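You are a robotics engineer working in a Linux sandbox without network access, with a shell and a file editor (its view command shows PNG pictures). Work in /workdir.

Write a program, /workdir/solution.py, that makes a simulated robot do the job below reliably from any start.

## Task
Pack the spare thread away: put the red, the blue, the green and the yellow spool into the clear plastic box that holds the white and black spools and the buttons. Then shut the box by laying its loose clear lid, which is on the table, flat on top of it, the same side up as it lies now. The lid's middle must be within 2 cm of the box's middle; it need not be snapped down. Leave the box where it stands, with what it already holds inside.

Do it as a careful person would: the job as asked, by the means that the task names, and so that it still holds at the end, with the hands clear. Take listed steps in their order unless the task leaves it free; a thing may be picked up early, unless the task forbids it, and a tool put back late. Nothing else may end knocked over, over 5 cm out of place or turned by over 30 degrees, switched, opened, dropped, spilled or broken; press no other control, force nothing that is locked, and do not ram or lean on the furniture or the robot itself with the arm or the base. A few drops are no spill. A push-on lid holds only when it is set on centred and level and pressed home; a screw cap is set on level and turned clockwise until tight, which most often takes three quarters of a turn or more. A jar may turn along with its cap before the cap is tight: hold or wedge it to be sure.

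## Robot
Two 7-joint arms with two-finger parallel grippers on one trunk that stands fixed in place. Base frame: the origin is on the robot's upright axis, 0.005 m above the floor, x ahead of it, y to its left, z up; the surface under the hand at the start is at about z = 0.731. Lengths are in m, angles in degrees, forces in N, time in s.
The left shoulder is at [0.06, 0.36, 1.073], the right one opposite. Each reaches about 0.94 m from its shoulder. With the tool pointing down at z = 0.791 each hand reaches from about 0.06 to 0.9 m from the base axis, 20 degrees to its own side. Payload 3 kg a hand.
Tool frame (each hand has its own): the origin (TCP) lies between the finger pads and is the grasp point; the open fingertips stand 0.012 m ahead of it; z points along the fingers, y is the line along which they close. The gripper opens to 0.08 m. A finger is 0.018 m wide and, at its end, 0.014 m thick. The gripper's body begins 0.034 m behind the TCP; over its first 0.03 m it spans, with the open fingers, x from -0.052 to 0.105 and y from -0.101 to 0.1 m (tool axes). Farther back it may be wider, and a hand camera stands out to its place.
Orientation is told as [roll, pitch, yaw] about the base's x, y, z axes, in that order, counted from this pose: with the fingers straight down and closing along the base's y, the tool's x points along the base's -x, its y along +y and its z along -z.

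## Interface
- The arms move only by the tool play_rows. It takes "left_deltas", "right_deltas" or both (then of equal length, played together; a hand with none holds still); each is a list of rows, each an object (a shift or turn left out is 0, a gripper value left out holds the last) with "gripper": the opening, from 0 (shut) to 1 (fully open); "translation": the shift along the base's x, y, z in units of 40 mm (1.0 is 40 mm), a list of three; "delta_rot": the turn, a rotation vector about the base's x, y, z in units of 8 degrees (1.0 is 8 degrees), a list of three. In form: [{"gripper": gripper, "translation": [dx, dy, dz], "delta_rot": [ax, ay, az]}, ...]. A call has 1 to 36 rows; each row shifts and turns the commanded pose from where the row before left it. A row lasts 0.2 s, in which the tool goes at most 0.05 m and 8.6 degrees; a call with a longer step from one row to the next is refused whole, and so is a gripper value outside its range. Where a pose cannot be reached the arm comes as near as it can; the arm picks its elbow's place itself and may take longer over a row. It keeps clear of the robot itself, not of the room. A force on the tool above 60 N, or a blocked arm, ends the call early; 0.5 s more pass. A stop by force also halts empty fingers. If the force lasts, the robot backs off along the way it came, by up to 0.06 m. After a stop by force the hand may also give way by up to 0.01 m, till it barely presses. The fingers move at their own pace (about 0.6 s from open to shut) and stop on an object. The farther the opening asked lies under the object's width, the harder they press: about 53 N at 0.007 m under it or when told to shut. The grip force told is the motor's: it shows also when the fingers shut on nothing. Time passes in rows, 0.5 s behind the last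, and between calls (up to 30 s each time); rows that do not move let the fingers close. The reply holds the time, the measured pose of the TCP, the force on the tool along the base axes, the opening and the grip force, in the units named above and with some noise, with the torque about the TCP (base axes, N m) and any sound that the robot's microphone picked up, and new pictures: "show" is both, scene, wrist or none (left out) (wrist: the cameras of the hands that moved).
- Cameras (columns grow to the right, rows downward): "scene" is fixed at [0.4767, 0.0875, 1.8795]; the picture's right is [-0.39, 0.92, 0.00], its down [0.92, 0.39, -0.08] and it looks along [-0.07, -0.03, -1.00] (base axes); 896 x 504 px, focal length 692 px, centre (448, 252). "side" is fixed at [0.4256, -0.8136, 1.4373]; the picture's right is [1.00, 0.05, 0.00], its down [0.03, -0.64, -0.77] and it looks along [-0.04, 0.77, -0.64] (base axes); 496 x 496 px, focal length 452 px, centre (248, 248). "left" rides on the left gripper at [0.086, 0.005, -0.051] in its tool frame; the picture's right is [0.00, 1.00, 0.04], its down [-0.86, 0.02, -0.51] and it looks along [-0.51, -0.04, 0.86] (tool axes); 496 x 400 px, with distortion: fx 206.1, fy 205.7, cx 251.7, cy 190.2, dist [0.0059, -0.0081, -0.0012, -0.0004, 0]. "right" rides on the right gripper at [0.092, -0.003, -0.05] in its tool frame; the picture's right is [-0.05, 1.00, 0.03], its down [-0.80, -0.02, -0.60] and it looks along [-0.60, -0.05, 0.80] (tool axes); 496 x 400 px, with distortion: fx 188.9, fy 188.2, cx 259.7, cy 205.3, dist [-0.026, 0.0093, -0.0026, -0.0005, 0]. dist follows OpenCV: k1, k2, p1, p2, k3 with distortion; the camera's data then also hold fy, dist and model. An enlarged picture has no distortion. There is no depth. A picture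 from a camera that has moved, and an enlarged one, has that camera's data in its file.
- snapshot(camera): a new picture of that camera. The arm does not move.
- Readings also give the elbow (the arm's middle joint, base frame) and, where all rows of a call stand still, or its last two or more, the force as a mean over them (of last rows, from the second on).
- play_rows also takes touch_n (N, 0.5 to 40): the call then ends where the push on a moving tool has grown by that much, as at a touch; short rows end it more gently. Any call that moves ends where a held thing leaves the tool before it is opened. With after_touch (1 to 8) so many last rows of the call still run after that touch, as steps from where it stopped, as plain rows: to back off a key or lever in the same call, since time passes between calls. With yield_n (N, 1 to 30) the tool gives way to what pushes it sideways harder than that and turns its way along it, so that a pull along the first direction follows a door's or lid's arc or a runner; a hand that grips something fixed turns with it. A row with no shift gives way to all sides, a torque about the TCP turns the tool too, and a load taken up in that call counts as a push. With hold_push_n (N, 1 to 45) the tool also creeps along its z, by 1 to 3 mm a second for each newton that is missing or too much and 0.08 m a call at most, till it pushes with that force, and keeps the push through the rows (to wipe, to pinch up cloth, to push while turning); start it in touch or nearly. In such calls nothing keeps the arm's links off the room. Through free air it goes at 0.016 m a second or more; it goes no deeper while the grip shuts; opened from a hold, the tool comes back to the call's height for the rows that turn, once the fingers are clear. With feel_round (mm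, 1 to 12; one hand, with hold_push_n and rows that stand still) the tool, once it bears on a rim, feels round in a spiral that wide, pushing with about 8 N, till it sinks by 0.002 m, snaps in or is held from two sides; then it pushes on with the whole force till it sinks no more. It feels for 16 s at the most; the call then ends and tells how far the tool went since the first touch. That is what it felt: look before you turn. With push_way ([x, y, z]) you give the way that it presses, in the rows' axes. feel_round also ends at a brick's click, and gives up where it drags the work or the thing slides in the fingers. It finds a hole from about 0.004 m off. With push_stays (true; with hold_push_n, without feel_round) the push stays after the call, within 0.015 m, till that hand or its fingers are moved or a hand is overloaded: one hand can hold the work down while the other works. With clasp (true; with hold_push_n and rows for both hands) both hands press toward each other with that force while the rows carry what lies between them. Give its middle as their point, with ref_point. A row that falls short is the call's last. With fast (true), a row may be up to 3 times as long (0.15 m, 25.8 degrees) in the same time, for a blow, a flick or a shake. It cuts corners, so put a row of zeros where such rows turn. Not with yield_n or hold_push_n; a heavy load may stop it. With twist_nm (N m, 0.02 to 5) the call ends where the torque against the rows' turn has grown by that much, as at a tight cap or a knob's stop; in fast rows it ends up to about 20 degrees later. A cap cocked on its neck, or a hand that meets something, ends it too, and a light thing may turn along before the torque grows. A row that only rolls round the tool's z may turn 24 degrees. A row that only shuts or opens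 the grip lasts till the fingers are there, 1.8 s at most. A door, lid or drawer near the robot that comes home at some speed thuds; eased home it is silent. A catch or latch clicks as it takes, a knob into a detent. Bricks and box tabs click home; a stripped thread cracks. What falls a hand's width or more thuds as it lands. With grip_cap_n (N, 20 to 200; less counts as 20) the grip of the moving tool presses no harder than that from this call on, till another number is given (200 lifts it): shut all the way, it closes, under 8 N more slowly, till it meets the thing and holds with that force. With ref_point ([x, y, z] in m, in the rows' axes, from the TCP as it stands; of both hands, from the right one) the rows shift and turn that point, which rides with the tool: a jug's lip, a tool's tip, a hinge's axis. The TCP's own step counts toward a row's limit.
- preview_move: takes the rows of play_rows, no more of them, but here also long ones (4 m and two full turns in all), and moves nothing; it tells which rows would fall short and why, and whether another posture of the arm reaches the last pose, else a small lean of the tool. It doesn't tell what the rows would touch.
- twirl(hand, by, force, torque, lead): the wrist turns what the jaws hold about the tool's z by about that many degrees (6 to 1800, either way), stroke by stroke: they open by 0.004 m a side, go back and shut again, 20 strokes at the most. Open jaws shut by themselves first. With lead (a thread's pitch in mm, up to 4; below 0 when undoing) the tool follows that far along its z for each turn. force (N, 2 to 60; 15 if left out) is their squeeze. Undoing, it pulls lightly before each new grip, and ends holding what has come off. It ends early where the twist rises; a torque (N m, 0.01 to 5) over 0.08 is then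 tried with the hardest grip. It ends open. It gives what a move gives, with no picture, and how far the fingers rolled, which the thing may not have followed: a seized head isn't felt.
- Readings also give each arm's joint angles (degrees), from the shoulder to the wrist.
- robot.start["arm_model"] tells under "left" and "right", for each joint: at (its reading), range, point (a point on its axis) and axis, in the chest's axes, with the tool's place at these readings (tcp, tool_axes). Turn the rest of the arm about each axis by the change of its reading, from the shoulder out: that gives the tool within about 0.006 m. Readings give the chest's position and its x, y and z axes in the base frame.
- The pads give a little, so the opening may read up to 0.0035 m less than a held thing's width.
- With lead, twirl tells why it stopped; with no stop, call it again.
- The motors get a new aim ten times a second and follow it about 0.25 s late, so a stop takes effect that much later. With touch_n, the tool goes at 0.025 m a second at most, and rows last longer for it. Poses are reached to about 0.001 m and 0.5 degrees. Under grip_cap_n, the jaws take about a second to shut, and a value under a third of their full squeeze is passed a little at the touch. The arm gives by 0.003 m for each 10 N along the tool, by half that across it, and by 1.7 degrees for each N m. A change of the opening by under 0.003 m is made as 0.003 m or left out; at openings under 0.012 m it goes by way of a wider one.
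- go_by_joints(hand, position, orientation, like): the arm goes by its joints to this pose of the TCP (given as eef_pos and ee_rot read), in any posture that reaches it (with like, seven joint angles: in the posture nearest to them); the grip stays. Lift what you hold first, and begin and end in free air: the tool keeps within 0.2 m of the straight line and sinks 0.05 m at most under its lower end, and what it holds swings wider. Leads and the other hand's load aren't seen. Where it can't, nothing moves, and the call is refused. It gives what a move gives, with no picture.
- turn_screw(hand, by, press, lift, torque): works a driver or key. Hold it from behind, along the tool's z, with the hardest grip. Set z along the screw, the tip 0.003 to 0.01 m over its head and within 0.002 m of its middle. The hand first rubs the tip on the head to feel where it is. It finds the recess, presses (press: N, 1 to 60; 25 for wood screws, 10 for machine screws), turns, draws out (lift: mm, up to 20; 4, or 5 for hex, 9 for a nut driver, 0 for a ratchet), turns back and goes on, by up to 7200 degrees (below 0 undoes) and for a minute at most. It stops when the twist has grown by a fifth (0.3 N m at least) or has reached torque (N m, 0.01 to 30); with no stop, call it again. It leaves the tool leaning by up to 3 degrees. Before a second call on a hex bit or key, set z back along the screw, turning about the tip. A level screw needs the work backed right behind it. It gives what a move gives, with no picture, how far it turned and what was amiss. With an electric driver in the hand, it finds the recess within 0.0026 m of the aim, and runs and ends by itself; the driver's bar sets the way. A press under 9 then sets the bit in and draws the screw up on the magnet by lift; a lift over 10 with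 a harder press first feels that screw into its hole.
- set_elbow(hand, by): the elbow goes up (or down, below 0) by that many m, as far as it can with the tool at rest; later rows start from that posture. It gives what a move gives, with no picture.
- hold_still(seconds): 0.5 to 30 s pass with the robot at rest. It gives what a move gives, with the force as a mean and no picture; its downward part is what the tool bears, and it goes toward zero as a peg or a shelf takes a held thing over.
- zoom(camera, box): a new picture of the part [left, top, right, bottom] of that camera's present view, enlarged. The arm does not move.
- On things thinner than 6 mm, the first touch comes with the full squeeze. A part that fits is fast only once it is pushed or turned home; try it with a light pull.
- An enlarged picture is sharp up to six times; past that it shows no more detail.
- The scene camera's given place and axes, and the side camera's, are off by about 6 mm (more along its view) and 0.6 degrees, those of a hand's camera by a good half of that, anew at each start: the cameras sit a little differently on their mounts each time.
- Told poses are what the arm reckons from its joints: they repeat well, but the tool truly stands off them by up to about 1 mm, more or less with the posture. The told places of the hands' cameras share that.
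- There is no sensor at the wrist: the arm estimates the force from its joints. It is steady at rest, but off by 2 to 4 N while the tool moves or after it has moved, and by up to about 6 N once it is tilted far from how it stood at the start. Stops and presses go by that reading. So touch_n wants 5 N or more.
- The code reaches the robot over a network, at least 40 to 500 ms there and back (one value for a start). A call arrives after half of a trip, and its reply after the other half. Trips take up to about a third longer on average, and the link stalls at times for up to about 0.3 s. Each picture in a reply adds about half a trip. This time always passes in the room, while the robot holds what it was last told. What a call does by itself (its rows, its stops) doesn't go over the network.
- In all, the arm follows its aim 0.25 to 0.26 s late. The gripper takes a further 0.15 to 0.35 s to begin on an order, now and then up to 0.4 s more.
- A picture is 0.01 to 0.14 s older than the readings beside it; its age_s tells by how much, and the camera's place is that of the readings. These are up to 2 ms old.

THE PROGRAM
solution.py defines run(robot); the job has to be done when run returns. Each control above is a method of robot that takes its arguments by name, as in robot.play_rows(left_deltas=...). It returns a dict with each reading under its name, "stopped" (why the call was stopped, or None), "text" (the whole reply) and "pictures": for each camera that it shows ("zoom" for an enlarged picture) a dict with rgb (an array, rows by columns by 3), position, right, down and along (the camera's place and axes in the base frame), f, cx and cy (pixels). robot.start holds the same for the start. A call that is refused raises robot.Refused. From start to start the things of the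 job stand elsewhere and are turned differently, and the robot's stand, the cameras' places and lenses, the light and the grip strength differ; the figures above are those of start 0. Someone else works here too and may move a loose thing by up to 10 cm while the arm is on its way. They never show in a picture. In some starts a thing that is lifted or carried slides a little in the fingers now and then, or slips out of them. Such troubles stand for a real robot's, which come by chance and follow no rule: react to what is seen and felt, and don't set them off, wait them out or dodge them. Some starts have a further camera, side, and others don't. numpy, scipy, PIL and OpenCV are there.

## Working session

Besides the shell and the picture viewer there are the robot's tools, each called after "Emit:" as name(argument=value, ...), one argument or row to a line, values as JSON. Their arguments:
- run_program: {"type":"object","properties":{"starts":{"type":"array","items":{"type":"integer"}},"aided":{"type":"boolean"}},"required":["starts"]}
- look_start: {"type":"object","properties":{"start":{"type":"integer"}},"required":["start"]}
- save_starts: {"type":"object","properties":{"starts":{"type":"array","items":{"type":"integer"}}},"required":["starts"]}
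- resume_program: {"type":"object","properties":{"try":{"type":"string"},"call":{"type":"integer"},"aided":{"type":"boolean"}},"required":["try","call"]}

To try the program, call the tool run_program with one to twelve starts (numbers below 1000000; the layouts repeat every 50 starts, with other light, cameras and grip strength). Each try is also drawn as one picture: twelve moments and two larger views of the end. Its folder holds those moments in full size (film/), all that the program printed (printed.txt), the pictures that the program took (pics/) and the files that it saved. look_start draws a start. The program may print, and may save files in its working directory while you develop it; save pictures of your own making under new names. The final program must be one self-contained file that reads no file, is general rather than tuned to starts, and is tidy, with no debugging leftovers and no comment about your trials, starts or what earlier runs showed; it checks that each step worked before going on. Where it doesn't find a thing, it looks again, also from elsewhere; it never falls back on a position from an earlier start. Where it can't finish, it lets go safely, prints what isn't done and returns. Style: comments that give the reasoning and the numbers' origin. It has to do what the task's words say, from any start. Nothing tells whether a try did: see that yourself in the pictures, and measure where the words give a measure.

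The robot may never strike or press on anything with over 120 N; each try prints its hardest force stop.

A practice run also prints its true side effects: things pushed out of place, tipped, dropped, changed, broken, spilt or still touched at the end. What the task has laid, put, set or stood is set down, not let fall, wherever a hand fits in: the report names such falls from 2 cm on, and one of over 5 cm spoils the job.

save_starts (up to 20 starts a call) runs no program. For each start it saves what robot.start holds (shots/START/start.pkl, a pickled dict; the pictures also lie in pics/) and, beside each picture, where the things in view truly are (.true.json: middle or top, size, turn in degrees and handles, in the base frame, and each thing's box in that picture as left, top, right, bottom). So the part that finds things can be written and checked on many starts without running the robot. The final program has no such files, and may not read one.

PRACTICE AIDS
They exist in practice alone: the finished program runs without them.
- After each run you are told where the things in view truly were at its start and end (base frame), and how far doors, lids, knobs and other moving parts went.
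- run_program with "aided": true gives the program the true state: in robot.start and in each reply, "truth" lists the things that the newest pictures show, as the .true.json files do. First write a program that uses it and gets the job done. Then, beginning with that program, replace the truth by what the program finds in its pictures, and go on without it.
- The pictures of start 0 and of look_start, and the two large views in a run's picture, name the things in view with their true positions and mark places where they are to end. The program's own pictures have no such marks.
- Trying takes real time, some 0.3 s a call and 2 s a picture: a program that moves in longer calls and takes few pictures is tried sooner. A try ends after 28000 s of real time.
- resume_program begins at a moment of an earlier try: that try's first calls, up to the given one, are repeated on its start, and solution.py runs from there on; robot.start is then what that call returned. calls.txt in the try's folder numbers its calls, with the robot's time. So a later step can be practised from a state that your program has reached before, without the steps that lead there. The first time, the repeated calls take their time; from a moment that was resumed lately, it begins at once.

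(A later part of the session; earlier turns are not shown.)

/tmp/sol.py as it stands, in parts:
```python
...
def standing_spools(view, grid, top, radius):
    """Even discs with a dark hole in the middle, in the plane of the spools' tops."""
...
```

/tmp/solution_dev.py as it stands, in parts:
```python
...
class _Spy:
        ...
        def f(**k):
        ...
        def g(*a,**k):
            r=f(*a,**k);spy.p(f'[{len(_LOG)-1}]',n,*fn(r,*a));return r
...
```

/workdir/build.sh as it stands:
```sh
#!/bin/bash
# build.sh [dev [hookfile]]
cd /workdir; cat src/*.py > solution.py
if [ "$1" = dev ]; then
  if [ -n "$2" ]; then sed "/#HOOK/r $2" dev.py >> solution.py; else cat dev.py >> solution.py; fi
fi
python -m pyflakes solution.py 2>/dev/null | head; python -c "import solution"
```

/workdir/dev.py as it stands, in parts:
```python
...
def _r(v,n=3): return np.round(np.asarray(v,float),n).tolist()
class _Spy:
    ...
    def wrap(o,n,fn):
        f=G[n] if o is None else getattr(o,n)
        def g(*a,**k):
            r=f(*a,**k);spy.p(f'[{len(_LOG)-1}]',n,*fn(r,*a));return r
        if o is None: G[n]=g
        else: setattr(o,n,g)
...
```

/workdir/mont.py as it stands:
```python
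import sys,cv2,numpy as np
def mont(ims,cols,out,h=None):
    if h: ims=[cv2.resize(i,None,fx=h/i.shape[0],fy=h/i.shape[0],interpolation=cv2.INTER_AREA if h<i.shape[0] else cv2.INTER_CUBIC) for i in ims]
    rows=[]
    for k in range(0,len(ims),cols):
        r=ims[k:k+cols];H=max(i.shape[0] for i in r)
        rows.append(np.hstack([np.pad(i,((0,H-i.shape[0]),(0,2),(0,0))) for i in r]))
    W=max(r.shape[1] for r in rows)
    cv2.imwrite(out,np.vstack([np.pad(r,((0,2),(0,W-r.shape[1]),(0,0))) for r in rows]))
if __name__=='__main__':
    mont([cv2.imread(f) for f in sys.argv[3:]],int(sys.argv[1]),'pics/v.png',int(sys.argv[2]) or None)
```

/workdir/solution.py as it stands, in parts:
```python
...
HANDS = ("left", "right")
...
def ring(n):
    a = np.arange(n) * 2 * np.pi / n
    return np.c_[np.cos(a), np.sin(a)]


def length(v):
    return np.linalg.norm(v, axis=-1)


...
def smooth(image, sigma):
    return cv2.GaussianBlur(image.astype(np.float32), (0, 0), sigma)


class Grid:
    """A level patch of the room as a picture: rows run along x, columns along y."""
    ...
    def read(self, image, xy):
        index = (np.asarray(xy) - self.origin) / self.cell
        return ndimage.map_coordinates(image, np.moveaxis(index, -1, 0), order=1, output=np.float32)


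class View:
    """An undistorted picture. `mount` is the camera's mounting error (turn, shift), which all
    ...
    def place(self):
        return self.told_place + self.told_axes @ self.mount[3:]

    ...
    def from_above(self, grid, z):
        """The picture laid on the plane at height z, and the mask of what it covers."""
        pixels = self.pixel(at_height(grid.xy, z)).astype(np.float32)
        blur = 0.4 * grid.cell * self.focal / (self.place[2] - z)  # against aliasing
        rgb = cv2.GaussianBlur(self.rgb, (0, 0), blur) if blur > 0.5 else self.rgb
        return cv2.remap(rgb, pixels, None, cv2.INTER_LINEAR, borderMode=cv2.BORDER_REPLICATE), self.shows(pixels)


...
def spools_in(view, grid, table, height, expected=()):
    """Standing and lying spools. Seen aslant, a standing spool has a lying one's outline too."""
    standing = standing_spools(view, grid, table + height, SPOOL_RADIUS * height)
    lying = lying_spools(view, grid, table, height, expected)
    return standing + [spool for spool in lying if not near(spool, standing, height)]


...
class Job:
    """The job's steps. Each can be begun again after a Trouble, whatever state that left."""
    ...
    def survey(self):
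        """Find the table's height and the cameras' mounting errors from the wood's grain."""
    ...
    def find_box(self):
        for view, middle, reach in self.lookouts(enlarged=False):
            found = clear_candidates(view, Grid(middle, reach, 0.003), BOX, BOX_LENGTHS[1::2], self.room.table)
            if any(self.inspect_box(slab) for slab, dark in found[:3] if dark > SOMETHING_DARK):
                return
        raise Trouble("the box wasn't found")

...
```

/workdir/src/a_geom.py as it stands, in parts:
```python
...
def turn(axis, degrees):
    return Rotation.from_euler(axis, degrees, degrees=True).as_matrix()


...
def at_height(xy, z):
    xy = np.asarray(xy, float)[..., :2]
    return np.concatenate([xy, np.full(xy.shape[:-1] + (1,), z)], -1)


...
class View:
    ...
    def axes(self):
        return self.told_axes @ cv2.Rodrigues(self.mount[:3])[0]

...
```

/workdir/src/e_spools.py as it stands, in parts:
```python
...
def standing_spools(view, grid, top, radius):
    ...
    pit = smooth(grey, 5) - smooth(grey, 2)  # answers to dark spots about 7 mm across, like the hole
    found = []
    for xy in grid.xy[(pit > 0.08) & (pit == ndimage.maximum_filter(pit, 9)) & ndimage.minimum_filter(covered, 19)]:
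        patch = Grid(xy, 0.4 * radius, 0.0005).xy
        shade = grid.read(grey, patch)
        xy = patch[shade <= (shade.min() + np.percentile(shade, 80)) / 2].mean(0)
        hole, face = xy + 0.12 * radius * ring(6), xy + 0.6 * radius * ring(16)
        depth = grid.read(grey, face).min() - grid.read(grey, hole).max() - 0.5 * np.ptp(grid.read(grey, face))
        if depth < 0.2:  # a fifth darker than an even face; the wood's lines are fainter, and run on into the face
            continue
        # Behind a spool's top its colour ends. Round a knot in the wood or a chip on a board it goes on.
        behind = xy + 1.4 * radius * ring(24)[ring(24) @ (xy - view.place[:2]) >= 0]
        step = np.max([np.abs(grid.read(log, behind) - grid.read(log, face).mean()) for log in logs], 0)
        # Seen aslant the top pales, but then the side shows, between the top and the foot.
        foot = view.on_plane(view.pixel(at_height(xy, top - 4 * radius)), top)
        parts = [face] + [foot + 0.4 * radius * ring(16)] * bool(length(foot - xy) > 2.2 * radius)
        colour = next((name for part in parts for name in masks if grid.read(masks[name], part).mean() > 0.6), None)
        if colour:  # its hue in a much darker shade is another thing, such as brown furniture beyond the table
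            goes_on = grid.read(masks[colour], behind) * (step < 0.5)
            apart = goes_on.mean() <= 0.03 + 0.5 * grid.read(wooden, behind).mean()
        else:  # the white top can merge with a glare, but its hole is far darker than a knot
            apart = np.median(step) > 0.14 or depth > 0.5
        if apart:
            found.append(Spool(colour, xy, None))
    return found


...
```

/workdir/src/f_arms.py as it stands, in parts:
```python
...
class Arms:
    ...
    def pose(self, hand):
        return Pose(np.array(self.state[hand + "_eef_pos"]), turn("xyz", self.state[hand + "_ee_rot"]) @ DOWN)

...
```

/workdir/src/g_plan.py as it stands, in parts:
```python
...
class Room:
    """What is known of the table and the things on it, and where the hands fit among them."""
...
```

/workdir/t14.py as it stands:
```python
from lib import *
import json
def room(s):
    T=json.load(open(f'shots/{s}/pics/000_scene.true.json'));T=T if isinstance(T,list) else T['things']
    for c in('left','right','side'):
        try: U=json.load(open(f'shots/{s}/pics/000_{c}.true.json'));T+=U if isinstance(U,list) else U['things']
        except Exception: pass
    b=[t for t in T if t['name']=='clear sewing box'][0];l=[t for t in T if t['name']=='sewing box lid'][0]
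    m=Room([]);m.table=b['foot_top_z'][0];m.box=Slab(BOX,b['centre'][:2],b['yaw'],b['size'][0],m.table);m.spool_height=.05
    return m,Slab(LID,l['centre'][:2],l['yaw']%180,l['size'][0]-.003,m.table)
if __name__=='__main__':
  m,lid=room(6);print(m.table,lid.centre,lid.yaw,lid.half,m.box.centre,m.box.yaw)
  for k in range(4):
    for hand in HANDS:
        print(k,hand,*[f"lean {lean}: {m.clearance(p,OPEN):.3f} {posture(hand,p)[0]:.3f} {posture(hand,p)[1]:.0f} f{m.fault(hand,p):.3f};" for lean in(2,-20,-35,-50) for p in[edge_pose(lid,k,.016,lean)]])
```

```bash
cd /workdir && awk '{printf "%s:%s:%s ", $1,$2,substr($4,1,4)}' runs/038_start1018/calls.txt | cut -c2200-4200; echo; echo; awk '{printf "%s:%s:%s ", $1,$2,substr($4,1,4)}' runs/038_start1021/calls.txt | cut -c2200-5200
```

```text
.2:hold 159:303.4:zoom 160:305.2:go_b 161:306.5:hold 162:306.7:zoom 163:312.6:go_b 164:312.8:zoom 165:316.8:go_b 166:318.1:hold 167:318.3:zoom 168:319.8:go_b 169:321.0:hold 170:321.2:zoom 171:323.1:play 172:325.5:go_b 173:327.8:play 174:332.4:go_b 175:333.8:play 176:335.0:hold 177:335.2:zoom 178:336.5:hold 179:336.8:zoom 180:338.7:play 181:339.9:hold 182:340.2:zoom 183:341.5:hold 184:341.8:zoom 185:346.6:play 186:354.3:play 187:355.3:play 188:359.6:play 189:367.2:play 190:368.2:play 191:369.4:hold 192:372.1:play 193:373.1:play 194:374.0:play 195:374.9:play 196:375.9:play 197:379.6:play 198:381.8:play 199:384.0:play 200:386.1:play 201:388.3:play 202:390.4:play 203:392.6:play 204:394.7:play 205:396.9:play 206:399.1:play 207:402.0:play 208:403.3:play 209:406.4:go_b 210:408.6:go_b 211:409.8:hold 212:410.0:zoom 213:411.7:go_b 214:412.9:hold 215:413.2:zoom 216:418.0:go_b 217:418.2:zoom 218:426.2:go_b 219:427.4:hold 220:427.6:zoom 221:429.2:go_b 222:430.4:hold 223:430.6:zoom 224:436.5:go_b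 225:436.7:zoom 226:441.3:go_b 227:442.6:hold 228:442.8:zoom 229:444.4:go_b 230:445.7:hold 231:445.9:zoom 232:448.3:play 233:450.1:go_b 234:451.2:play 235:459.1:play 236:467.1:play 237:475.0:play 238:476.1:play 239:483.1:play 240:485.1:play 241:487.9:go_b 242:488.1:zoom 243:492.6:go_b 244:493.9:hold 245:494.1:zoom 246:495.7:go_b 247:496.9:hold 248:497.1:zoom 249:498.8:play 250:500.5:go_b 251:501.8:play 252:509.7:play 253:517.6:play 254:525.5:play 255:526.6:play 256:533.5:play 257:535.5:play 258:538.1:go_b 259:538.4:zoom 260:542.9:go_b 261:544.1:hold 262:544.3:zoom 263:546.1:go_b 264:547.3:hold 265:547.5:zoom 266:549.1:play 267:550.8:go_b 268:552.0:play 269:559.9:play 270:567.8:play 271:575.7:play 272:576.9:play 273:583.8:play 274:585.8:play 275:588.5:go_b 276:588.7:zoom 277:593.2:go_b 278:594.4:hold 279:594.6:zoom 280:596.2:go_b 281:597.4:hold 282:597.6:zoom 283:599.3:play 284:601.2:go_b 285:602.3:play 286:610.2:play 287:618.1:play 288:626.0:play 289:627.1:play 290:634.1:play 291:636.2:pla


:play 159:327.5:go_b 160:332.6:go_b 161:333.9:hold 162:334.2:zoom 163:335.8:go_b 164:337.1:hold 165:337.3:zoom 166:344.0:go_b 167:344.2:zoom 168:348.0:go_b 169:349.3:hold 170:349.6:zoom 171:351.2:go_b 172:352.4:hold 173:352.7:zoom 174:355.3:play 175:358.1:go_b 176:359.9:play 177:362.8:play 178:369.3:play 179:370.3:play 180:371.3:play 181:374.3:play 182:375.7:play 183:377.9:play 184:381.8:go_b 185:382.1:zoom 186:385.9:go_b 187:387.1:hold 188:387.4:zoom 189:388.8:go_b 190:390.1:hold 191:390.3:zoom 192:392.2:play 193:395.8:go_b 194:396.8:play 195:398.1:play 196:403.5:go_b 197:404.4:play 198:405.8:play 199:407.1:hold 200:407.4:zoom 201:408.8:hold 202:409.0:zoom 203:411.2:play 204:412.4:hold 205:412.7:zoom 206:414.1:hold 207:414.4:zoom 208:419.2:play 209:426.7:play 210:427.8:play 211:432.3:play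 212:438.9:play 213:439.9:play 214:441.2:hold 215:443.9:play 216:445.0:play 217:446.0:play 218:447.0:play 219:448.0:play 220:448.9:play 221:452.5:play 222:454.5:play 223:456.3:play 224:459.3:play 225:461.0:play 226:463.3:go_b 227:466.1:go_b 228:467.4:hold 229:467.6:zoom 230:469.3:go_b 231:470.5:hold 232:470.8:zoom 233:476.4:go_b 234:476.7:zoom 235:485.7:go_b 236:487.0:hold 237:487.2:zoom 238:488.8:go_b 239:490.1:hold 240:490.4:zoom 241:497.2:go_b 242:497.4:zoom 243:501.2:go_b 244:502.5:hold 245:502.7:zoom 246:504.1:go_b 247:505.4:hold 248:505.7:zoom 249:507.6:play 250:510.4:go_b 251:512.1:play 252:515.1:play 253:522.1:play 254:523.3:play 255:524.3:play 256:526.7:play 257:528.0:play 258:530.2:play 259:534.1:go_b 260:534.4:zoom 261:538.4:go_b 262:539.6:hold 263:539.9:zoom 264:541.5:go_b 265:542.7:hold 266:543.0:zoom 267:544.9:play 268:548.1:go_b 269:549.1:play 270:550.1:play 271:555.0:go_b 272:556.0:play 273:557.4:play 274:558.7:hold 275:558.9:zoom 276:560.3:hold 277:560.6:zoom 278:562.7:play 279:564.0:hold 280:564.3:zoom 281:565.6:hold 282:565.9:zoom 283:570.8:play 284:577.0:play 285:578.0:play 286:582.4:play 287:589.5:play 288:590.5:play 289:591.8:hold 290:594.5:play 291:595.5:play 292:596.5:play 293:597.5:play 294:598.5:play 295:602.1:play 296:603.9:play 297:605.7:play 298:608.7:play 299:610.2:play 300:613.1:go_b 301:616.0:go_b 302:617.3:hold 303:617.5:zoom 304:619.1:go_b 305:620.4:hold 306:620.7:zoom 307:626.3:go_b 308:626.6:zoom 309:635.6:go_b 310:636.9:hold 311:637.2:zoom 312:638.8:go_b 313:640.0:hold 314:640.3:zoom 315:646.9:go_b 316:647.2:zoom 317:651.5:go_b 318:652.8:hold 319:653.0:zoom 320:654.6:go_b 321:655.8:hold 322:656.1:zoom 323:658.1:play 324:662.0:go_b 325:663.7:play 326:666.8:play 327:673.8:play 328:674.8:play 329:675.7:play 330:678.5:play 331:679.7:play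 332:682.0:play 333:686.2:go_b 334:686.4:zoom 335:690.2:go_b 336:691.5:hold 337:691.7:zoom 338:693.1:go_b 339:694.3:hold 340:694.7:zoom 341:696.6:play 342:699.8:go_b 343:700.8:play 344:701.8:play 345:706.9:go_b 346:708.0:play 347:709.4:play 348:710.7:hold 349:710.9:zoom 350:712.4:hold 351:712.7:zoom 352:714.7:play 353:716.1:hold 354:716.4:zoom 355:717.7:hold 356:718.1:zoom 357:723.1:play 358:729.9:
```

```bash
cd /workdir && P=runs/038_start1044/pics; ls $P | grep png | sed -n 22,34p | tr '\n' ' '; python mont.py 4 330 $P/086_zoom.png $P/094_zoom.png $P/097_zoom.png $P/105_zoom.png $P/111_zoom.png $P/121_zoom.png $P/142_zoom.png $P/145_zoom.png 2>&1 | tail -1
```

```text
065_zoom.png 066_zoom.png 074_zoom.png 077_zoom.png 087_zoom.png 097_zoom.png 100_zoom.png 107_zoom.png 111_zoom.png 121_zoom.png 131_zoom.png 134_zoom.png 142_zoom.png AttributeError: 'NoneType' object has no attribute 'shape'
```

```bash
cd /workdir && P=runs/038_start1044/pics; python mont.py 4 330 $P/087_zoom.png $P/097_zoom.png $P/100_zoom.png $P/107_zoom.png $P/111_zoom.png $P/121_zoom.png $P/142_zoom.png $P/145_zoom.png 2>&1 | tail -1
```

```text
(no output)
```

View /workdir/pics/v.png

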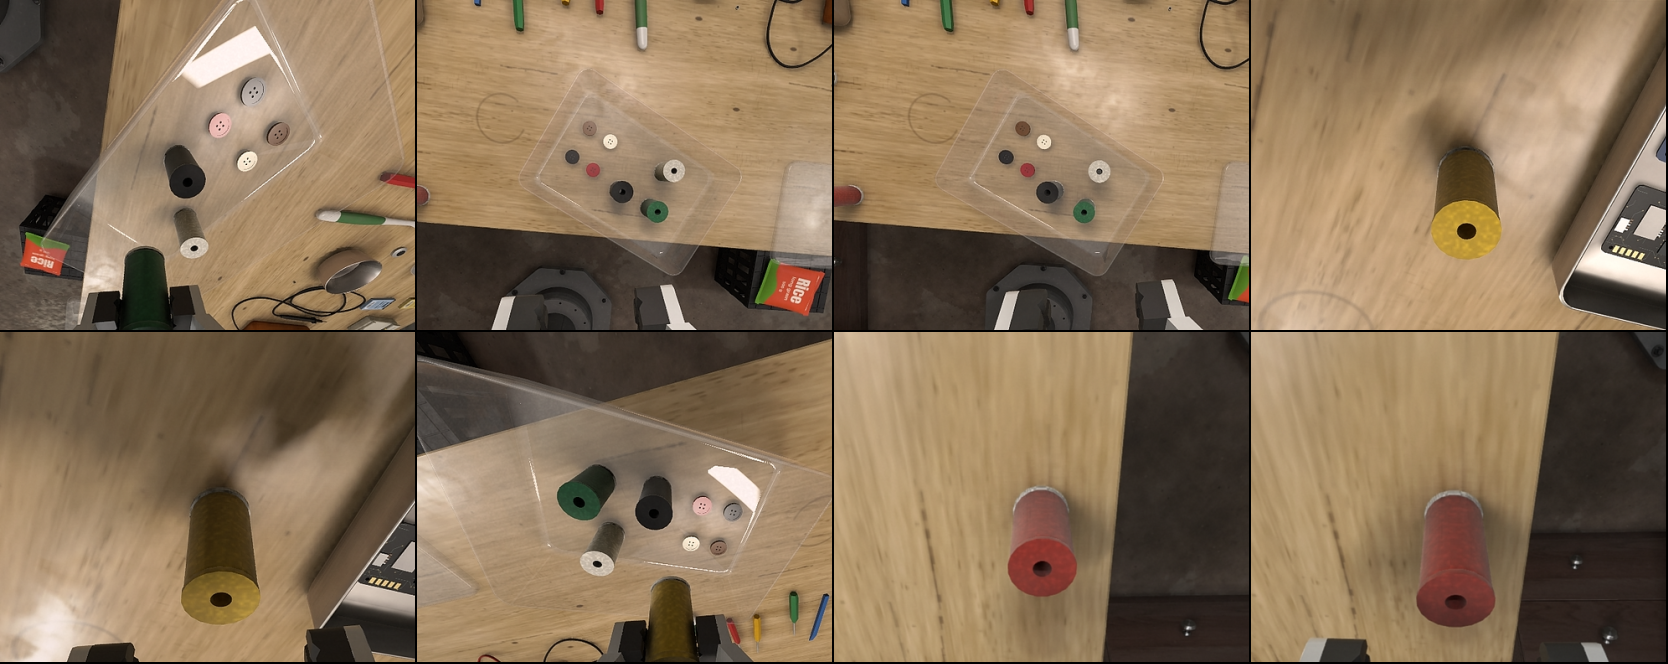

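```bash
cd /workdir && cat > t40.py <<'E'
import json,sys,cv2,numpy as np
from solution import *
def load(run,n):
    p=f'runs/{run}/pics/{n:03d}_zoom';d=json.load(open(p+'.json'));d['rgb']=cv2.imread(p+'.png')[...,::-1];return View(d,np.zeros(6))
if __name__=='__main__':
  for n in (142,145,153,161,164):
    v=load('038_start1044',n);g=Grid((.55,.185),.13,.001)
    print(n,v.place,spools_in(v,g,.7425,.049))
    top=.7915;radius=.01225
    rgb,cov=v.from_above(g,top);rgb=smooth(rgb,.8);logs=np.moveaxis(np.log(rgb+8),-1,0);grey=logs.max(0)
    pit = smooth(grey, 5) - smooth(grey, 2)
    for xy in g.xy[(pit > 0.04) & (pit == ndimage.maximum_filter(pit, 9))]:
        if length(xy-[.55,.185])<.012:
            p=g.read(pit,xy[None])
            patch = Grid(xy, 0.4 * radius, 0.0005).xy
            shade = g.read(grey, patch)
            xy = patch[shade <= (shade.min() + np.percentile(shade, 80)) / 2].mean(0)
            hole, face = xy + 0.12 * radius * ring(6), xy + 0.6 * radius * ring(16)
            print('  ',xy,p,g.read(grey, face).round(2),g.read(grey,hole).round(2))
E
python t40.py; ls t*.py; ls runs | wc -l; ls runs/*/log.pkl | wc -l
```

```text
142 [0.5604 0.0954 0.9363] [Spool(colour='red', xy=array([0.54881707, 0.18890244]), axis=None)]
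   [0.54881707 0.18890244] [0.5067048] [4.98 4.96 4.94 4.93 4.92 4.94 4.96 4.93 4.97 5.01 5.   4.98 5.   4.98
 4.98 4.96] [3.83 4.01 4.09 4.   3.91 3.85]
145 [0.5608 0.0938 0.8769] [Spool(colour='red', xy=array([0.54825   , 0.19395339]), axis=None)]
   [0.54825    0.19395339] [0.3353529] [4.76 4.7  4.64 4.58 4.56 4.59 4.66 4.69 4.76 4.8  4.83 4.83 4.84 4.82
 4.81 4.78] [4.08 4.19 4.18 4.1  4.   3.96]
153 [0.5629 0.1113 0.9156] [Spool(colour='red', xy=array([0.54888587, 0.18838043]), axis=None)]
   [0.54888587 0.18838043] [0.5100274] [5.08 5.07 5.05 5.04 5.04 5.05 5.07 5.04 5.06 5.09 5.09 5.06 5.09 5.07
 5.08 5.06] [3.92 4.09 4.19 4.12 3.97 3.89]
161 [0.5607 0.0942 0.9364] [Spool(colour='red', xy=array([0.54892135, 0.18926404]), axis=None)]
   [0.54892135 0.18926404] [0.50828266] [5.01 4.99 4.97 4.96 4.95 4.96 4.98 4.95 5.   5.03 5.03 5.01 5.03 5.01
 5.01 4.99] [3.86 4.03 4.11 4.03 3.89 3.83]
164 [0.5608 0.094  0.8762] [Spool(colour='red', xy=array([0.54828862, 0.19408537]), axis=None)]
   [0.54828862 0.19408537] [0.33945608] [4.82 4.76 4.7  4.64 4.62 4.64 4.71 4.74 4.82 4.87 4.9  4.9  4.9  4.89
 4.89 4.84] [4.15 4.25 4.25 4.16 4.04 4.01]
t1.py
t10.py
t11.py
t12.py
t13.py
t14.py
t15.py
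t16.py
t17.py
t18.py
t19.py
t2.py
t20.py
t21.py
t22.py
t23.py
t24.py
t25.py
t26.py
t27.py
t28.py
t29.py
t3.py
t30.py
t31.py
t32.py
t33.py
t34.py
t35.py
t36.py
t37.py
t38.py
t39.py
t4.py
t40.py
t41.py
t5.py
t6.py
t7.py
t8.py
t9.py
t_cal.py
156
118
```

```bash
cd /workdir && cat > replay.py <<'E'
import json,sys,cv2,glob,numpy as np
import solution as S
from solution import *
class Fake:
    class Refused(Exception): pass
    def __init__(s,run):
        s.d=f'runs/{run}/pics/';s.files=sorted(glob.glob(s.d+'*_zoom.png'),key=lambda f:int(f.split('/')[-1].split('_')[0]));s.i=0
        s.st={'stopped':None,'text':''}
        for h in HANDS:
            p=s.pic(s.d+f'000_{h}.png');s.st[h+'_eef_pos']=p['position'];s.st[h+'_ee_rot']=[0,0,0]
        s.start=dict(s.st,pictures={c:s.pic(s.d+f'000_{c}.png') for c in('scene','left','right')})
    def pic(s,f):
        d=json.load(open(f[:-3]+'json'));d['rgb']=cv2.imread(f)[...,::-1];return d
    def zoom(s,**k): s.i+=1;return {'pictures':{'zoom':s.pic(s.files[s.i-1])}}
    def __getattr__(s,n): return lambda **k:s.st
def begin(run):
    r=Fake(run);j=Job(r)
    c=S.calibrate
    def cal(*a):
        o=c(*a);print('cal',o);return o
    S.calibrate=cal
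    j.survey();j.find_box();S.calibrate=c
    print({k:(np.r_[np.degrees(m[:3]),m[3:]*1000]).round(2).tolist() for k,m in j.arms.mounts.items()})
    b=j.room.box;print(b.centre,b.yaw,b.size,b.top,j.room.spool_height,j.room.inside)
    return r,j,lambda n,cam:View(r.pic(r.d+f'{n:03d}_zoom.png'),j.arms.mounts[cam])
if __name__=='__main__':
    r,j,v=begin('038_start1044')
    for n,c in ((107,(.69,.23)),(111,(.69,.23)),(142,(.55,.185)),(145,(.55,.185)),(153,(.55,.185)),(161,(.55,.185)),(164,(.55,.185)),(172,(.55,.185)),(175,(.55,.185)),(179,(.55,.185)),(182,(.55,.185))):
        for cam in HANDS: print(n,cam,v(n,cam).place.round(3),spools_in(v(n,cam),Grid(c,.13,.001),j.room.table,j.room.spool_height))
E
python replay.py
```

```text
cal (np.float64(0.7433195105587409), [81, 16, 62, 12, 74, 16, 76, 14, 27, 17, 35, 33, 30, 26, 41, 12])
{'scene': [-0.04, 0.16, -0.18, 4.06, -2.22, -17.71], 'left': [0.32, -0.05, 0.22, -0.69, 0.13, -0.58], 'right': [0.29, 0.05, -0.24, -1.18, -2.79, 7.25]}
[ 0.62865566 -0.07327244] 70.37310388319122 0.21192252075099438 0.81558509013483 0.051856412210475655 [Spool(colour=None, xy=array([ 0.61118153, -0.06899658]), axis=None), Spool(colour=None, xy=array([ 0.64830213, -0.12250982]), axis=None)]
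107 left [0.641 0.308 0.935] [Spool(colour='yellow', xy=array([0.68807921, 0.23167327]), axis=None)]
107 right [0.643 0.306 0.927] [Spool(colour='yellow', xy=array([0.68725   , 0.23410465]), axis=None)]
111 left [0.639 0.311 0.875] [Spool(colour='yellow', xy=array([0.68747959, 0.23252041]), axis=None)]
111 right [0.641 0.309 0.867] [Spool(colour='yellow', xy=array([0.68468354, 0.23840506]), axis=None)]
142 left [0.561 0.095 0.937] [Spool(colour='red', xy=array([0.54998765, 0.18568519]), axis=None)]
142 right [0.562 0.097 0.929] [Spool(colour='red', xy=array([0.55084028, 0.18249306]), axis=None)]
145 left [0.561 0.094 0.877] []
145 right [0.562 0.096 0.869] [Spool(colour='red', xy=array([0.54874715, 0.19936902]), axis=np.float64(97.66976802950785))]
153 left [0.564 0.111 0.916] [Spool(colour='red', xy=array([0.55019375, 0.18543125]), axis=None)]
153 right [0.564 0.113 0.908] [Spool(colour='red', xy=array([0.55118919, 0.1825    ]), axis=None)]
161 left [0.561 0.094 0.937] [Spool(colour='red', xy=array([0.55007647, 0.18594706]), axis=None)]
161 right [0.562 0.096 0.929] [Spool(colour='red', xy=array([0.55088   , 0.18272667]), axis=None)]
164 left [0.561 0.094 0.877] []
164 right [0.562 0.096 0.869] [Spool(colour='red', xy=array([0.54869892, 0.19952745]), axis=np.float64(97.80907055318288))]
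172 left [0.563 0.111 0.916] [Spool(colour='red', xy=array([0.54991176, 0.18575294]), axis=None)]
172 right [0.564 0.113 0.908] [Spool(colour='red', xy=array([0.55090909, 0.18282468]), axis=None)]
175 left [0.794 0.157 1.829] [Spool(colour='red', xy=array([0.55507303, 0.17133708]), axis=None)]
175 right [0.791 0.153 1.822] [Spool(colour='red', xy=array([0.55061798, 0.16924719]), axis=None)]
179 left [ 0.622 -0.036  1.1  ] []
179 right [ 0.624 -0.036  1.092] []
182 left [ 0.645 -0.122  1.1  ] []
182 right [ 0.647 -0.122  1.092] []
```

```bash
cd /workdir && cat > t42.py <<'E'
from replay import *
import inspect,textwrap
src=inspect.getsource(S.standing_spools).replace("        if depth < 0.2:","        if length(xy-C)<.01: print('depth',round(depth,2),xy)\n        if depth < 0.2:").replace("        if apart:","        if length(xy-C)<.01: print(colour,apart,step.round(1),grid.read(wooden,behind),colour and grid.read(masks[colour], behind))\n        if apart:")
S.C=np.array([.55,.185]);r,j,v=begin('038_start1044')
exec(src,S.__dict__)
ims=[]
for n in (142,145,164):
    V=v(n,'left');g=Grid(S.C,.13,.001);top=j.room.table+j.room.spool_height
    print(n,S.standing_spools(V,g,top,j.room.spool_height/4))
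    ims.append(V.from_above(Grid(S.C,.04,.0002),top)[0][...,::-1].astype(np.uint8))
from mont import mont
mont(ims,3,'pics/v.png')
E
python t42.py; head -40 t41.py; for f in t2?.py t3?.py; do grep -l standing_spools $f; grep -l spools_in $f; done
```

```text
cal (np.float64(0.7433195105587409), [81, 16, 62, 12, 74, 16, 76, 14, 27, 17, 35, 33, 30, 26, 41, 12])
{'scene': [-0.04, 0.16, -0.18, 4.06, -2.22, -17.71], 'left': [0.32, -0.05, 0.22, -0.69, 0.13, -0.58], 'right': [0.29, 0.05, -0.24, -1.18, -2.79, 7.25]}
[ 0.62865566 -0.07327244] 70.37310388319122 0.21192252075099438 0.81558509013483 0.051856412210475655 [Spool(colour=None, xy=array([ 0.61118153, -0.06899658]), axis=None), Spool(colour=None, xy=array([ 0.64830213, -0.12250982]), axis=None)]
depth 0.74 [0.54998765 0.18568519]
red True [0.9 0.9 0.8 0.7 0.6 0.5 0.6 0.6 0.7 0.6 0.7 0.7] [1. 1. 1. 1. 1. 1. 1. 1. 1. 1. 1. 1.] [0. 0. 0. 0. 0. 0. 0. 0. 0. 0. 0. 0.]
142 [Spool(colour='red', xy=array([0.54998765, 0.18568519]), axis=None)]
depth 0.19 [0.54978509 0.18921491]
145 []
depth 0.18 [0.54974783 0.18926087]
164 []
from t40 import *
def g(a):
    psi,o,s=a;R=[]
    for n,dx,yaw in((44,0,None),(32,0,None),(44,0,90),(44,0,120),(44,.04,70),(44,-.03,85)):
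        m,lid=room(n)
        if yaw: m.box=m.box.moved(m.box.centre+[dx,0],yaw)
        for sh in np.arange(-.1,.1,.002):
            l=lid.moved(lid.centre+sh*turn2(lid.yaw)[:,0]);p,h=pose(l,.014,psi,o,s,.05)
            P=np.r_[B,finger_points(0)]@p.axes.T+p.place
            if np.maximum(m.box.distance(P[:,:2]),3*(P[:,2]-m.box.top)).min()<.006:break
            st=posture('left',pose(l,-.006,psi,o,s,.05)[0])[0]
        R.append(st)
    return np.mean(R),a,np.round(R,3),round((P[:len(B),2]-m.table).min()*1e3),round(h*1e3,1)
with Pool(2) as P: R=P.map(g,list(product((0,5,10,15,20,30,45),(2,5,8,11,14),(15,20,24))))
for r in sorted([r for r in R if r[4]<=4.8 and r[3]>=12],key=itemgetter(0))[:10]: print(round(r[0],3),*r[1:])
t22.py
t24.py
t26.py
t30.py
t31.py
t31.py
t32.py
t35.py
t36.py
```

```bash
cd /workdir && diff src_bak5/g_plan.py src/g_plan.py; diff src_bak5/h_job.py src/h_job.py; cat t37.py; ls runs | tr '\n' ' '
```

```text
5,6c5,6
< # The underside of the gripper's body, from the robot's description, and of its camera: a tilted cube of 25 mm whose
< # seat varies by 7 mm. Both are in the tool frame.
---
> # The underside of the gripper's body and of its camera, in the tool frame, within the robot's stated outline.
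> # The camera is a tilted cube of 25 mm on a bracket, and its seat varies by 7 mm.
8c8
<     [(x, y, -0.034) for x in np.linspace(-0.05, 0.05, 5) for y in np.linspace(-0.1, 0.1, 11)]
---
>     [(x, y, -0.034) for x in np.linspace(-0.05, 0.03, 5) for y in np.linspace(-0.1, 0.1, 11)]
24,25c24,25
< def edge_pose(lid, k, out, lean=2, aside=0.0):
<     """The fingertips `out` from side k of the lid, `aside` from its middle and level with its foot, camera outward.
---
> def edge_pose(lid, k, out, lean=2):
>     """Both open fingertips `out` from side k of the lid and level with its foot, with the camera outward.
29c29
<     contact = at_height(lid.centre + turn2(direction) @ [lid.half[k % 2] + out, aside], lid.foot)
---
>     contact = at_height(lid.centre + turn2(direction)[:, 0] * (lid.half[k % 2] + out), lid.foot)
32a33,41
> def stretched_pose(lid, out):
>     """The like at side 0 with a corner of the shut fingers, 12 mm short of the lid's rounding. With its camera swung
>     away from the box and its wrist toward the shoulder, the left hand gains about 0.1 m. Any more lean would lift
>     that corner over half the lid's height or bring the gripper's body down to the table."""
>     axes = turn("z", lid.yaw) @ turn("x", -20) @ turn("y", 8) @ tool_axes(200)
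>     contact = at_height(lid.centre + turn2(lid.yaw) @ (lid.half + [out, -CORNER * lid.size - 0.012]), lid.foot)
>     return Pose(contact - axes @ [-0.009, -0.014, 0.012], axes)
> 
> 
39,43c48,49
<     """The hands at the lid's short sides. They come down 14 mm out, which a look beforehand makes sure is enough.
<     For a `far` lid the left hand gains 6 cm of reach: it leans out till its fingers meet the lid's edge halfway up,
<     and it shuts them and moves to where the nearer one would be."""
<     left = edge_pose(lid, 0, out, 14, OPEN / 2) if far else edge_pose(lid, 0, out)
<     return {"left": left, "right": edge_pose(lid, 2, out)}
---
>     """The hands at the lid's short sides. They come down 14 mm out, which a look beforehand makes sure is enough."""
>     return {"left": stretched_pose(lid, out) if far else edge_pose(lid, 0, out), "right": edge_pose(lid, 2, out)}
135c141,143
<         return sum(self.fault(hand, pose) for hand, pose in clasp_poses(lid, is_far(lid)).items())
---
>         """Four fingertips hold the lid more squarely than three, which is worth a short slide."""
>         far = is_far(lid)
>         return sum(self.fault(hand, pose) for hand, pose in clasp_poses(lid, far).items()) + 0.006 * far
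9a10
>         self.survey_x = cycle(WORK_X + np.array([0, -0.08, 0.05]))  # a survey that fails is repeated elsewhere
21c22
<         arms = self.arms
---
>         arms, x = self.arms, next(self.survey_x)
23c24
<         places = {hand: np.array([WORK_X, 0.31 * SIDE[hand]]) for hand in HANDS}
---
>         places = {hand: np.array([x, 0.31 * SIDE[hand]]) for hand in HANDS}
33c34
<         tiles = [arms.look("scene", np.array([WORK_X, y, z]), 0.2) for y in (0.36, 0, -0.36)]
---
>         tiles = [arms.look("scene", np.array([x, y, z]), 0.2) for y in (0.36, 0, -0.36)]
from t14 import *
from multiprocessing import Pool
def f(s):
    m,lid=room(s);r=f'{s} box {m.box.centre.round(2)} {m.box.yaw:.0f} lid {lid.centre.round(2)} {lid.yaw:.0f} f{m.clasp_fault(lid):.3f}'
    for _ in range(4):
        p=m.best_push(lid)
        if not p: break
        way=(p[2].place-p[1].place)[:2];way=way*(1-.016/length(way));lid=lid.moved(lid.centre+way)
        r+=f' | {p[0][0]} {way.round(2)} pf{m.fault(p[0],p[1])+m.fault(p[0],p[2]):.3f} f{m.clasp_fault(lid):.3f}'
    P=m.lid_path(lid);F=is_far(lid)
    return r+f' room {m.clearance(clasp_poses(lid,F)["left"],OPEN):.3f} st {posture("left",clasp_poses(lid,F,-.006)["left"])[0]:.3f} turn {P[-1].yaw-lid.yaw:.0f} {"FAR"*int(F)} pathstrain {max(strain(h,p) for at in P for h,p in clasp_poses(at,F,0).items()):.3f}'
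if __name__=='__main__': print('\n'.join(Pool(2).map(f,range(int(sys.argv[1]),50))))
003_start0 004_start0 005_start0 006_start0 007_start2 007_start3 007_start8 008_start18 008_start2 008_start21 008_start8 009_start0 009_start1 010_start1 010_start18 010_start2 010_start21 010_start23 010_start6 011_start1 011_start23 012_start23 013_start2 013_start23 013_start3 013_start4 013_start5 013_start6 014_start10 014_start11 014_start56 014_start7 014_start71 014_start73 014_start8 014_start9 015_start12 015_start13 015_start14 015_start15 015_start16 015_start17 015_start19 015_start20 016_start20 016_start22 016_start24 016_start25 016_start26 016_start27 016_start28 016_start29 017_start65 017_start69 017_start70 017_start77 018_start66 018_start74 018_start76 019_start115 019_start116 019_start119 019_start122 019_start124 019_start126 020_start115 020_start116 020_start122 020_start124 021_start115 021_start122 022_start115 022_start116 022_start122 022_start124 022_start126 023_start116 023_start122 023_start124 024_start74 024_start76 025_start76 026_start151 026_start153 026_start156 026_start158 026_start161 026_start167 026_start168 026_start170 026_start171 026_start177 027_start115 027_start119 027_start124 027_start126 028_start30 028_start31 028_start32 028_start33 028_start34 028_start35 028_start36 028_start37 028_start38 028_start39 029_start32 029_start36 031_start0 032_start32 032_start67 032_start68 032_start71 032_start81 032_start82 033_start106 033_start118 033_start132 033_start138 033_start158 033_start171 033_start183 033_start211 033_start227 033_start239 033_start36 033_start86 034_start40 034_start41 034_start42 034_start43 034_start44 034_start45 034_start46 034_start47 034_start48 034_start49 036_start18 036_start21 036_start32 036_start44 036_start94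 037_start121 037_start144 038_start1006 038_start1013 038_start1018 038_start1021 038_start1027 038_start1031 038_start1032 038_start1036 038_start1043 038_start1044 038_start1046 038_start1049 
```

```bash
cd /workdir && P=runs/038_start1021/pics; ls $P | grep png | awk -F_ '$1>195 && $1<330' | tr '\n' ' '; echo; P=runs/038_start1018/pics; ls $P | grep png | awk -F_ '$1>195 && $1<330' | tr '\n' ' '; cat t31.py; cat t35.py
```

```text
198_zoom.png 200_zoom.png 203_zoom.png 206_zoom.png 220_zoom.png 223_zoom.png 226_zoom.png 236_zoom.png 238_zoom.png 241_zoom.png 243_zoom.png 268_zoom.png 271_zoom.png 273_zoom.png 276_zoom.png 279_zoom.png 282_zoom.png 285_zoom.png 288_zoom.png 301_zoom.png 304_zoom.png 307_zoom.png 317_zoom.png 319_zoom.png 322_zoom.png 324_zoom.png 
197_zoom.png 200_zoom.png 203_zoom.png 211_zoom.png 213_zoom.png 216_zoom.png 218_zoom.png 249_zoom.png 252_zoom.png 255_zoom.png 258_zoom.png 261_zoom.png 263_zoom.png 267_zoom.png 270_zoom.png 282_zoom.png 286_zoom.png 289_zoom.png 301_zoom.png 304_zoom.png 307_zoom.png 319_zoom.png 323_zoom.png 326_zoom.png from lib import *
from t14 import room
from multiprocessing import Pool
cv2.setNumThreads(1)
O={};exec(''.join(open(f).read() for f in sorted(glob.glob('/workdir/src_bak2/*.py'))),O)
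def f(d):
    L,z=ld(d);m,lid=room(int(d.split('start')[1])%50);h=m.box.size*SPOOL_HEIGHT;r=''
    for i,l in enumerate(L):
        if l['tag'] not in('reach_for','next_spool','inspect_box'):continue
        v=l['v'];c=v.on_plane(np.array(v.rgb.shape[1::-1])/2,z);g=Grid(c,.25 if l['cam']=='scene' else .15,.001)
        old=O['standing_spools'](v,g,z+h,h/4);new=spools_in(v,g,z,h)
        for s in old:
            if s.colour and not [n for n in near(s,new,.005) if n.axis is None]: r+=f' lost{i}{s.colour[0]}{s.xy.round(2)}'
        for s in new:
            if s.axis is not None: r+=f' L{i}{s.colour[0]}{s.xy.round(2)}'
    return r and d[9:]+r
print('\n'.join(filter(None,Pool(2).map(f,sorted(glob.glob('runs/01[4-7]*'))))))
n=0
for k,(d,i,cam,v,z,h,s) in enumerate(pickle.load(open('/tmp/false.pkl','rb'))):
    if near(Spool(*s),spools_in(v,Grid(v.on_plane(np.array(v.rgb.shape[1::-1])/2,z),.3,.001),z,h),.03): print('false',k,end='; ')
for k,(d,i,cam,tag,v,z,t) in enumerate(pickle.load(open('/tmp/lying.pkl','rb'))):
    v.rgb=v.rgb.astype(np.float32)
    if tag!='box_in_place' and not [s for s in spools_in(v,Grid(t['centre'],.13,.001),t['foot_top_z'][0],t['size'][2]) if s.axis is not None and length(s.xy-t['centre'][:2])<.008]: print('missed',k,end='; ')
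from lib import *
import lib
s=open('/tmp/sol.py').read().replace("        if apart:\n","        if colour and VERB: print('   ',colour,xy.round(3),apart,'own',grid.read(masks[colour], behind).round(0).astype(int),'step',step.round(1),'wood',grid.read(wooden, behind).mean().round(2))\n        if apart:\n")
G={'VERB':1};exec(s,G)
L,z=ld('runs/029_start36');h=.0518
for i in (19,20): G['standing_spools'](L[i]['v'],Grid([.297,.31],.03,.001),z+h,h/4)
for d,ii,c,h in (('016_start25',(27,32,39),(.67,.44),.05),('016_start26',(17,),(.76,.26),.05),('017_start69',(17,24,36,48,53),(.69,.45),.046)):
    d=glob.glob('runs/01[4-7]_'+d[4:])[0];L,z=ld(d)
    from t14 import room
    h=room(int(d.split('start')[1])%50)[0].box.size*SPOOL_HEIGHT
    for i in ii:
        v=L[i]['v'];cc=v.on_plane(np.array(v.rgb.shape[1::-1])/2,z);print(d,i,L[i]['cam'])
        G['standing_spools'](v,Grid(cc,.25 if L[i]['cam']=='scene' else .15,.001),z+h,h/4)
```

```bash
cd /workdir && cat > hook_far.py <<'E'
    Room.missing=lambda m:[]
    def lidinfo(r,j,l,i):
        a=j.arms;T=spy.r.snapshot(camera='right')['truth'];t=[t for t in T if t['name']=='sewing box lid'];R=turn('z',l.yaw)
        return ['INFO',t and (_r((t[0]['centre']-at_height(l.centre,l.foot+.0045))@R*1000,0),round((t[0]['yaw']-l.yaw+90)%180-90,1),t[0]['tilt'])]+[(_r((a.pose(h).place-a.aim[h].place)@R*1000,1),_r(Rotation.from_matrix(a.pose(h).axes@a.aim[h].axes.T).as_rotvec(degrees=True)@R,1)) for h in HANDS]
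    wrap(Job,'squeeze',lidinfo)
    _ll=Job.lay_lid
    def ll(j,l):
        try: _ll(j,l)
        except Trouble as t:
            if 'slipped' in str(t): raise RuntimeError('slipped')
            raise
    Job.lay_lid=ll
E
./build.sh dev hook_far.py
```

```text
(no output)
```

Emit:
run_program(
  starts=[1021,1018],
  aided=true,
)

```text
start 1021: the program ran to its end; ended at 215 s after 115 calls; force stops 0; side effects: sewing box/cap was dropped, not set down; sewing box lid was let fall 8 cm into its place; picture: runs/039_start1021/film.png
truly, at the start (base frame, m): thread spool middle [0.412, 0.357, 0.76], turned -101.0 degrees; clear sewing box middle [0.51, -0.098, 0.772], turned -85.0 degrees; thread spool middle [0.432, 0.144, 0.76], turned 29.0 degrees; thread spool middle [0.408, 0.241, 0.76], turned 119.0 degrees; thread spool middle [0.561, 0.39, 0.76], turned -114.0 degrees; sewing box lid middle [0.42, -0.393, 0.74], turned -92.0 degrees; lid middle [0.894, -0.129, 0.85], turned -89.0 degrees; thread spool middle [0.53, -0.096, 0.763], turned -85.0 degrees; small steel dish middle [0.752, -0.139, 0.749], turned -105.0 degrees; cleaning brush middle [0.708, -0.046, 0.743], turned 8.0 degrees; coat button middle [0.528, -0.14, 0.741], turned -85.0 degrees; coat button middle [0.531, -0.172, 0.741], turned -85.0 degrees; cross-head screwdriver middle [0.748, 0.002, 0.741], turned -2.0 degrees; black test lead plug middle [0.699, -0.33, 0.772], turned -92.0 degrees; thread spool middle [0.473, -0.062, 0.763], turned -85.0 degrees; scrap tray middle [0.688, 0.32, 0.75], turned -86.0 degrees
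truly, at the end (base frame, m): thread spool middle [0.412, 0.357, 0.76], turned -101.0 degrees; clear sewing box middle [0.51, -0.098, 0.772], turned -85.0 degrees; thread spool middle [0.432, 0.144, 0.76], turned 29.0 degrees; thread spool middle [0.408, 0.241, 0.76], turned 119.0 degrees; thread spool middle [0.561, 0.39, 0.76], turned -114.0 degrees; sewing box lid middle [0.472, -0.38, 0.74], turned -96.0 degrees; coat button middle [0.487, -0.175, 0.741], turned -85.0 degrees; coat button middle [0.485, -0.143, 0.741], turned -85.0 degrees; coat button middle [0.531, -0.172, 0.741], turned -85.0 degrees; coat button middle [0.528, -0.14, 0.741], turned -85.0 degrees; thread spool middle [0.53, -0.096, 0.763], turned -85.0 degrees; thread spool middle [0.473, -0.062, 0.763], turned -85.0 degrees; red test lead plug middle [0.698, -0.361, 0.772], turned -92.0 degrees; black test lead plug middle [0.699, -0.33, 0.772], turned -92.0 degrees; red test lead middle [0.752, -0.456, 0.741]; multimeter dial middle [0.75, -0.348, 0.768], turned to 0.0 degrees (shut 0.0, open 100.0)
truly, parts that move: multimeter dial turns from 0 (shut) to 100 (open) degrees: 0 at the start, 0 to 0 on the way, 0 at the end; kitchen scale tare button slides from 0 (shut) to 2 (open) mm: -0 at the start, -0 to -0 on the way, -0 at the end
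^^^^^^^^^^^^^^^^
  File "solution.py", line 1350, in attempt
    step()
    ~~~~^^
  File "solution.py", line 1340, in close_box
    self.lay_lid(lid)
    ~~~~~~~~~~~~^^^^^
  File "solution.py", line 1437, in ll
    if 'slipped' in str(t): raise RuntimeError('slipped')
                            ^^^^^^^^^^^^^^^^^^^^^^^^^^^^^
RuntimeError: slipped

start 1018: the program ran to its end; ended at 214 s after 125 calls; force stops 0; side effects: none; picture: runs/039_start1018/film.png
truly, at the start (base frame, m): thread spool middle [0.53, 0.124, 0.823], turned 70.0 degrees; clear sewing box middle [0.673, 0.082, 0.834], turned -87.0 degrees; thread spool middle [0.546, 0.388, 0.823], turned -172.0 degrees; thread spool middle [0.561, 0.446, 0.823], turned 27.0 degrees; thread spool middle [0.662, 0.378, 0.823], turned -68.0 degrees; sewing box lid middle [0.581, -0.441, 0.8], turned -87.0 degrees; coat button middle [0.645, 0.0, 0.801], turned -87.0 degrees; coat button middle [0.692, 0.002, 0.801], turned -87.0 degrees; thread spool middle [0.693, 0.083, 0.828], turned -87.0 degrees; coat button middle [0.643, 0.034, 0.801], turned -87.0 degrees; coat button middle [0.69, 0.036, 0.801], turned -87.0 degrees; thread spool middle [0.634, 0.122, 0.828], turned -87.0 degrees; cross-head screwdriver middle [0.866, 0.004, 0.801], turned 12.0 degrees; small steel dish middle [0.89, -0.15, 0.81], turned -62.0 degrees; star screwdriver middle [0.893, 0.039, 0.801], turned 4.0 degrees; cleaning brush middle [0.907, -0.048, 0.804], turned 35.0 degrees
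truly, at the end (base frame, m): thread spool middle [0.53, 0.124, 0.823], turned 70.0 degrees; clear sewing box middle [0.676, 0.084, 0.834], turned -85.0 degrees; thread spool middle [0.546, 0.388, 0.823], turned -172.0 degrees; thread spool middle [0.561, 0.446, 0.823], turned 27.0 degrees; thread spool middle [0.662, 0.378, 0.823], turned -68.0 degrees; sewing box lid middle [0.676, 0.084, 0.874], turned -85.0 degrees
truly, parts that move: multimeter dial turns from 0 (shut) to 100 (open) degrees: 0 at the start, 0 to 0 on the way, 0 at the end
```

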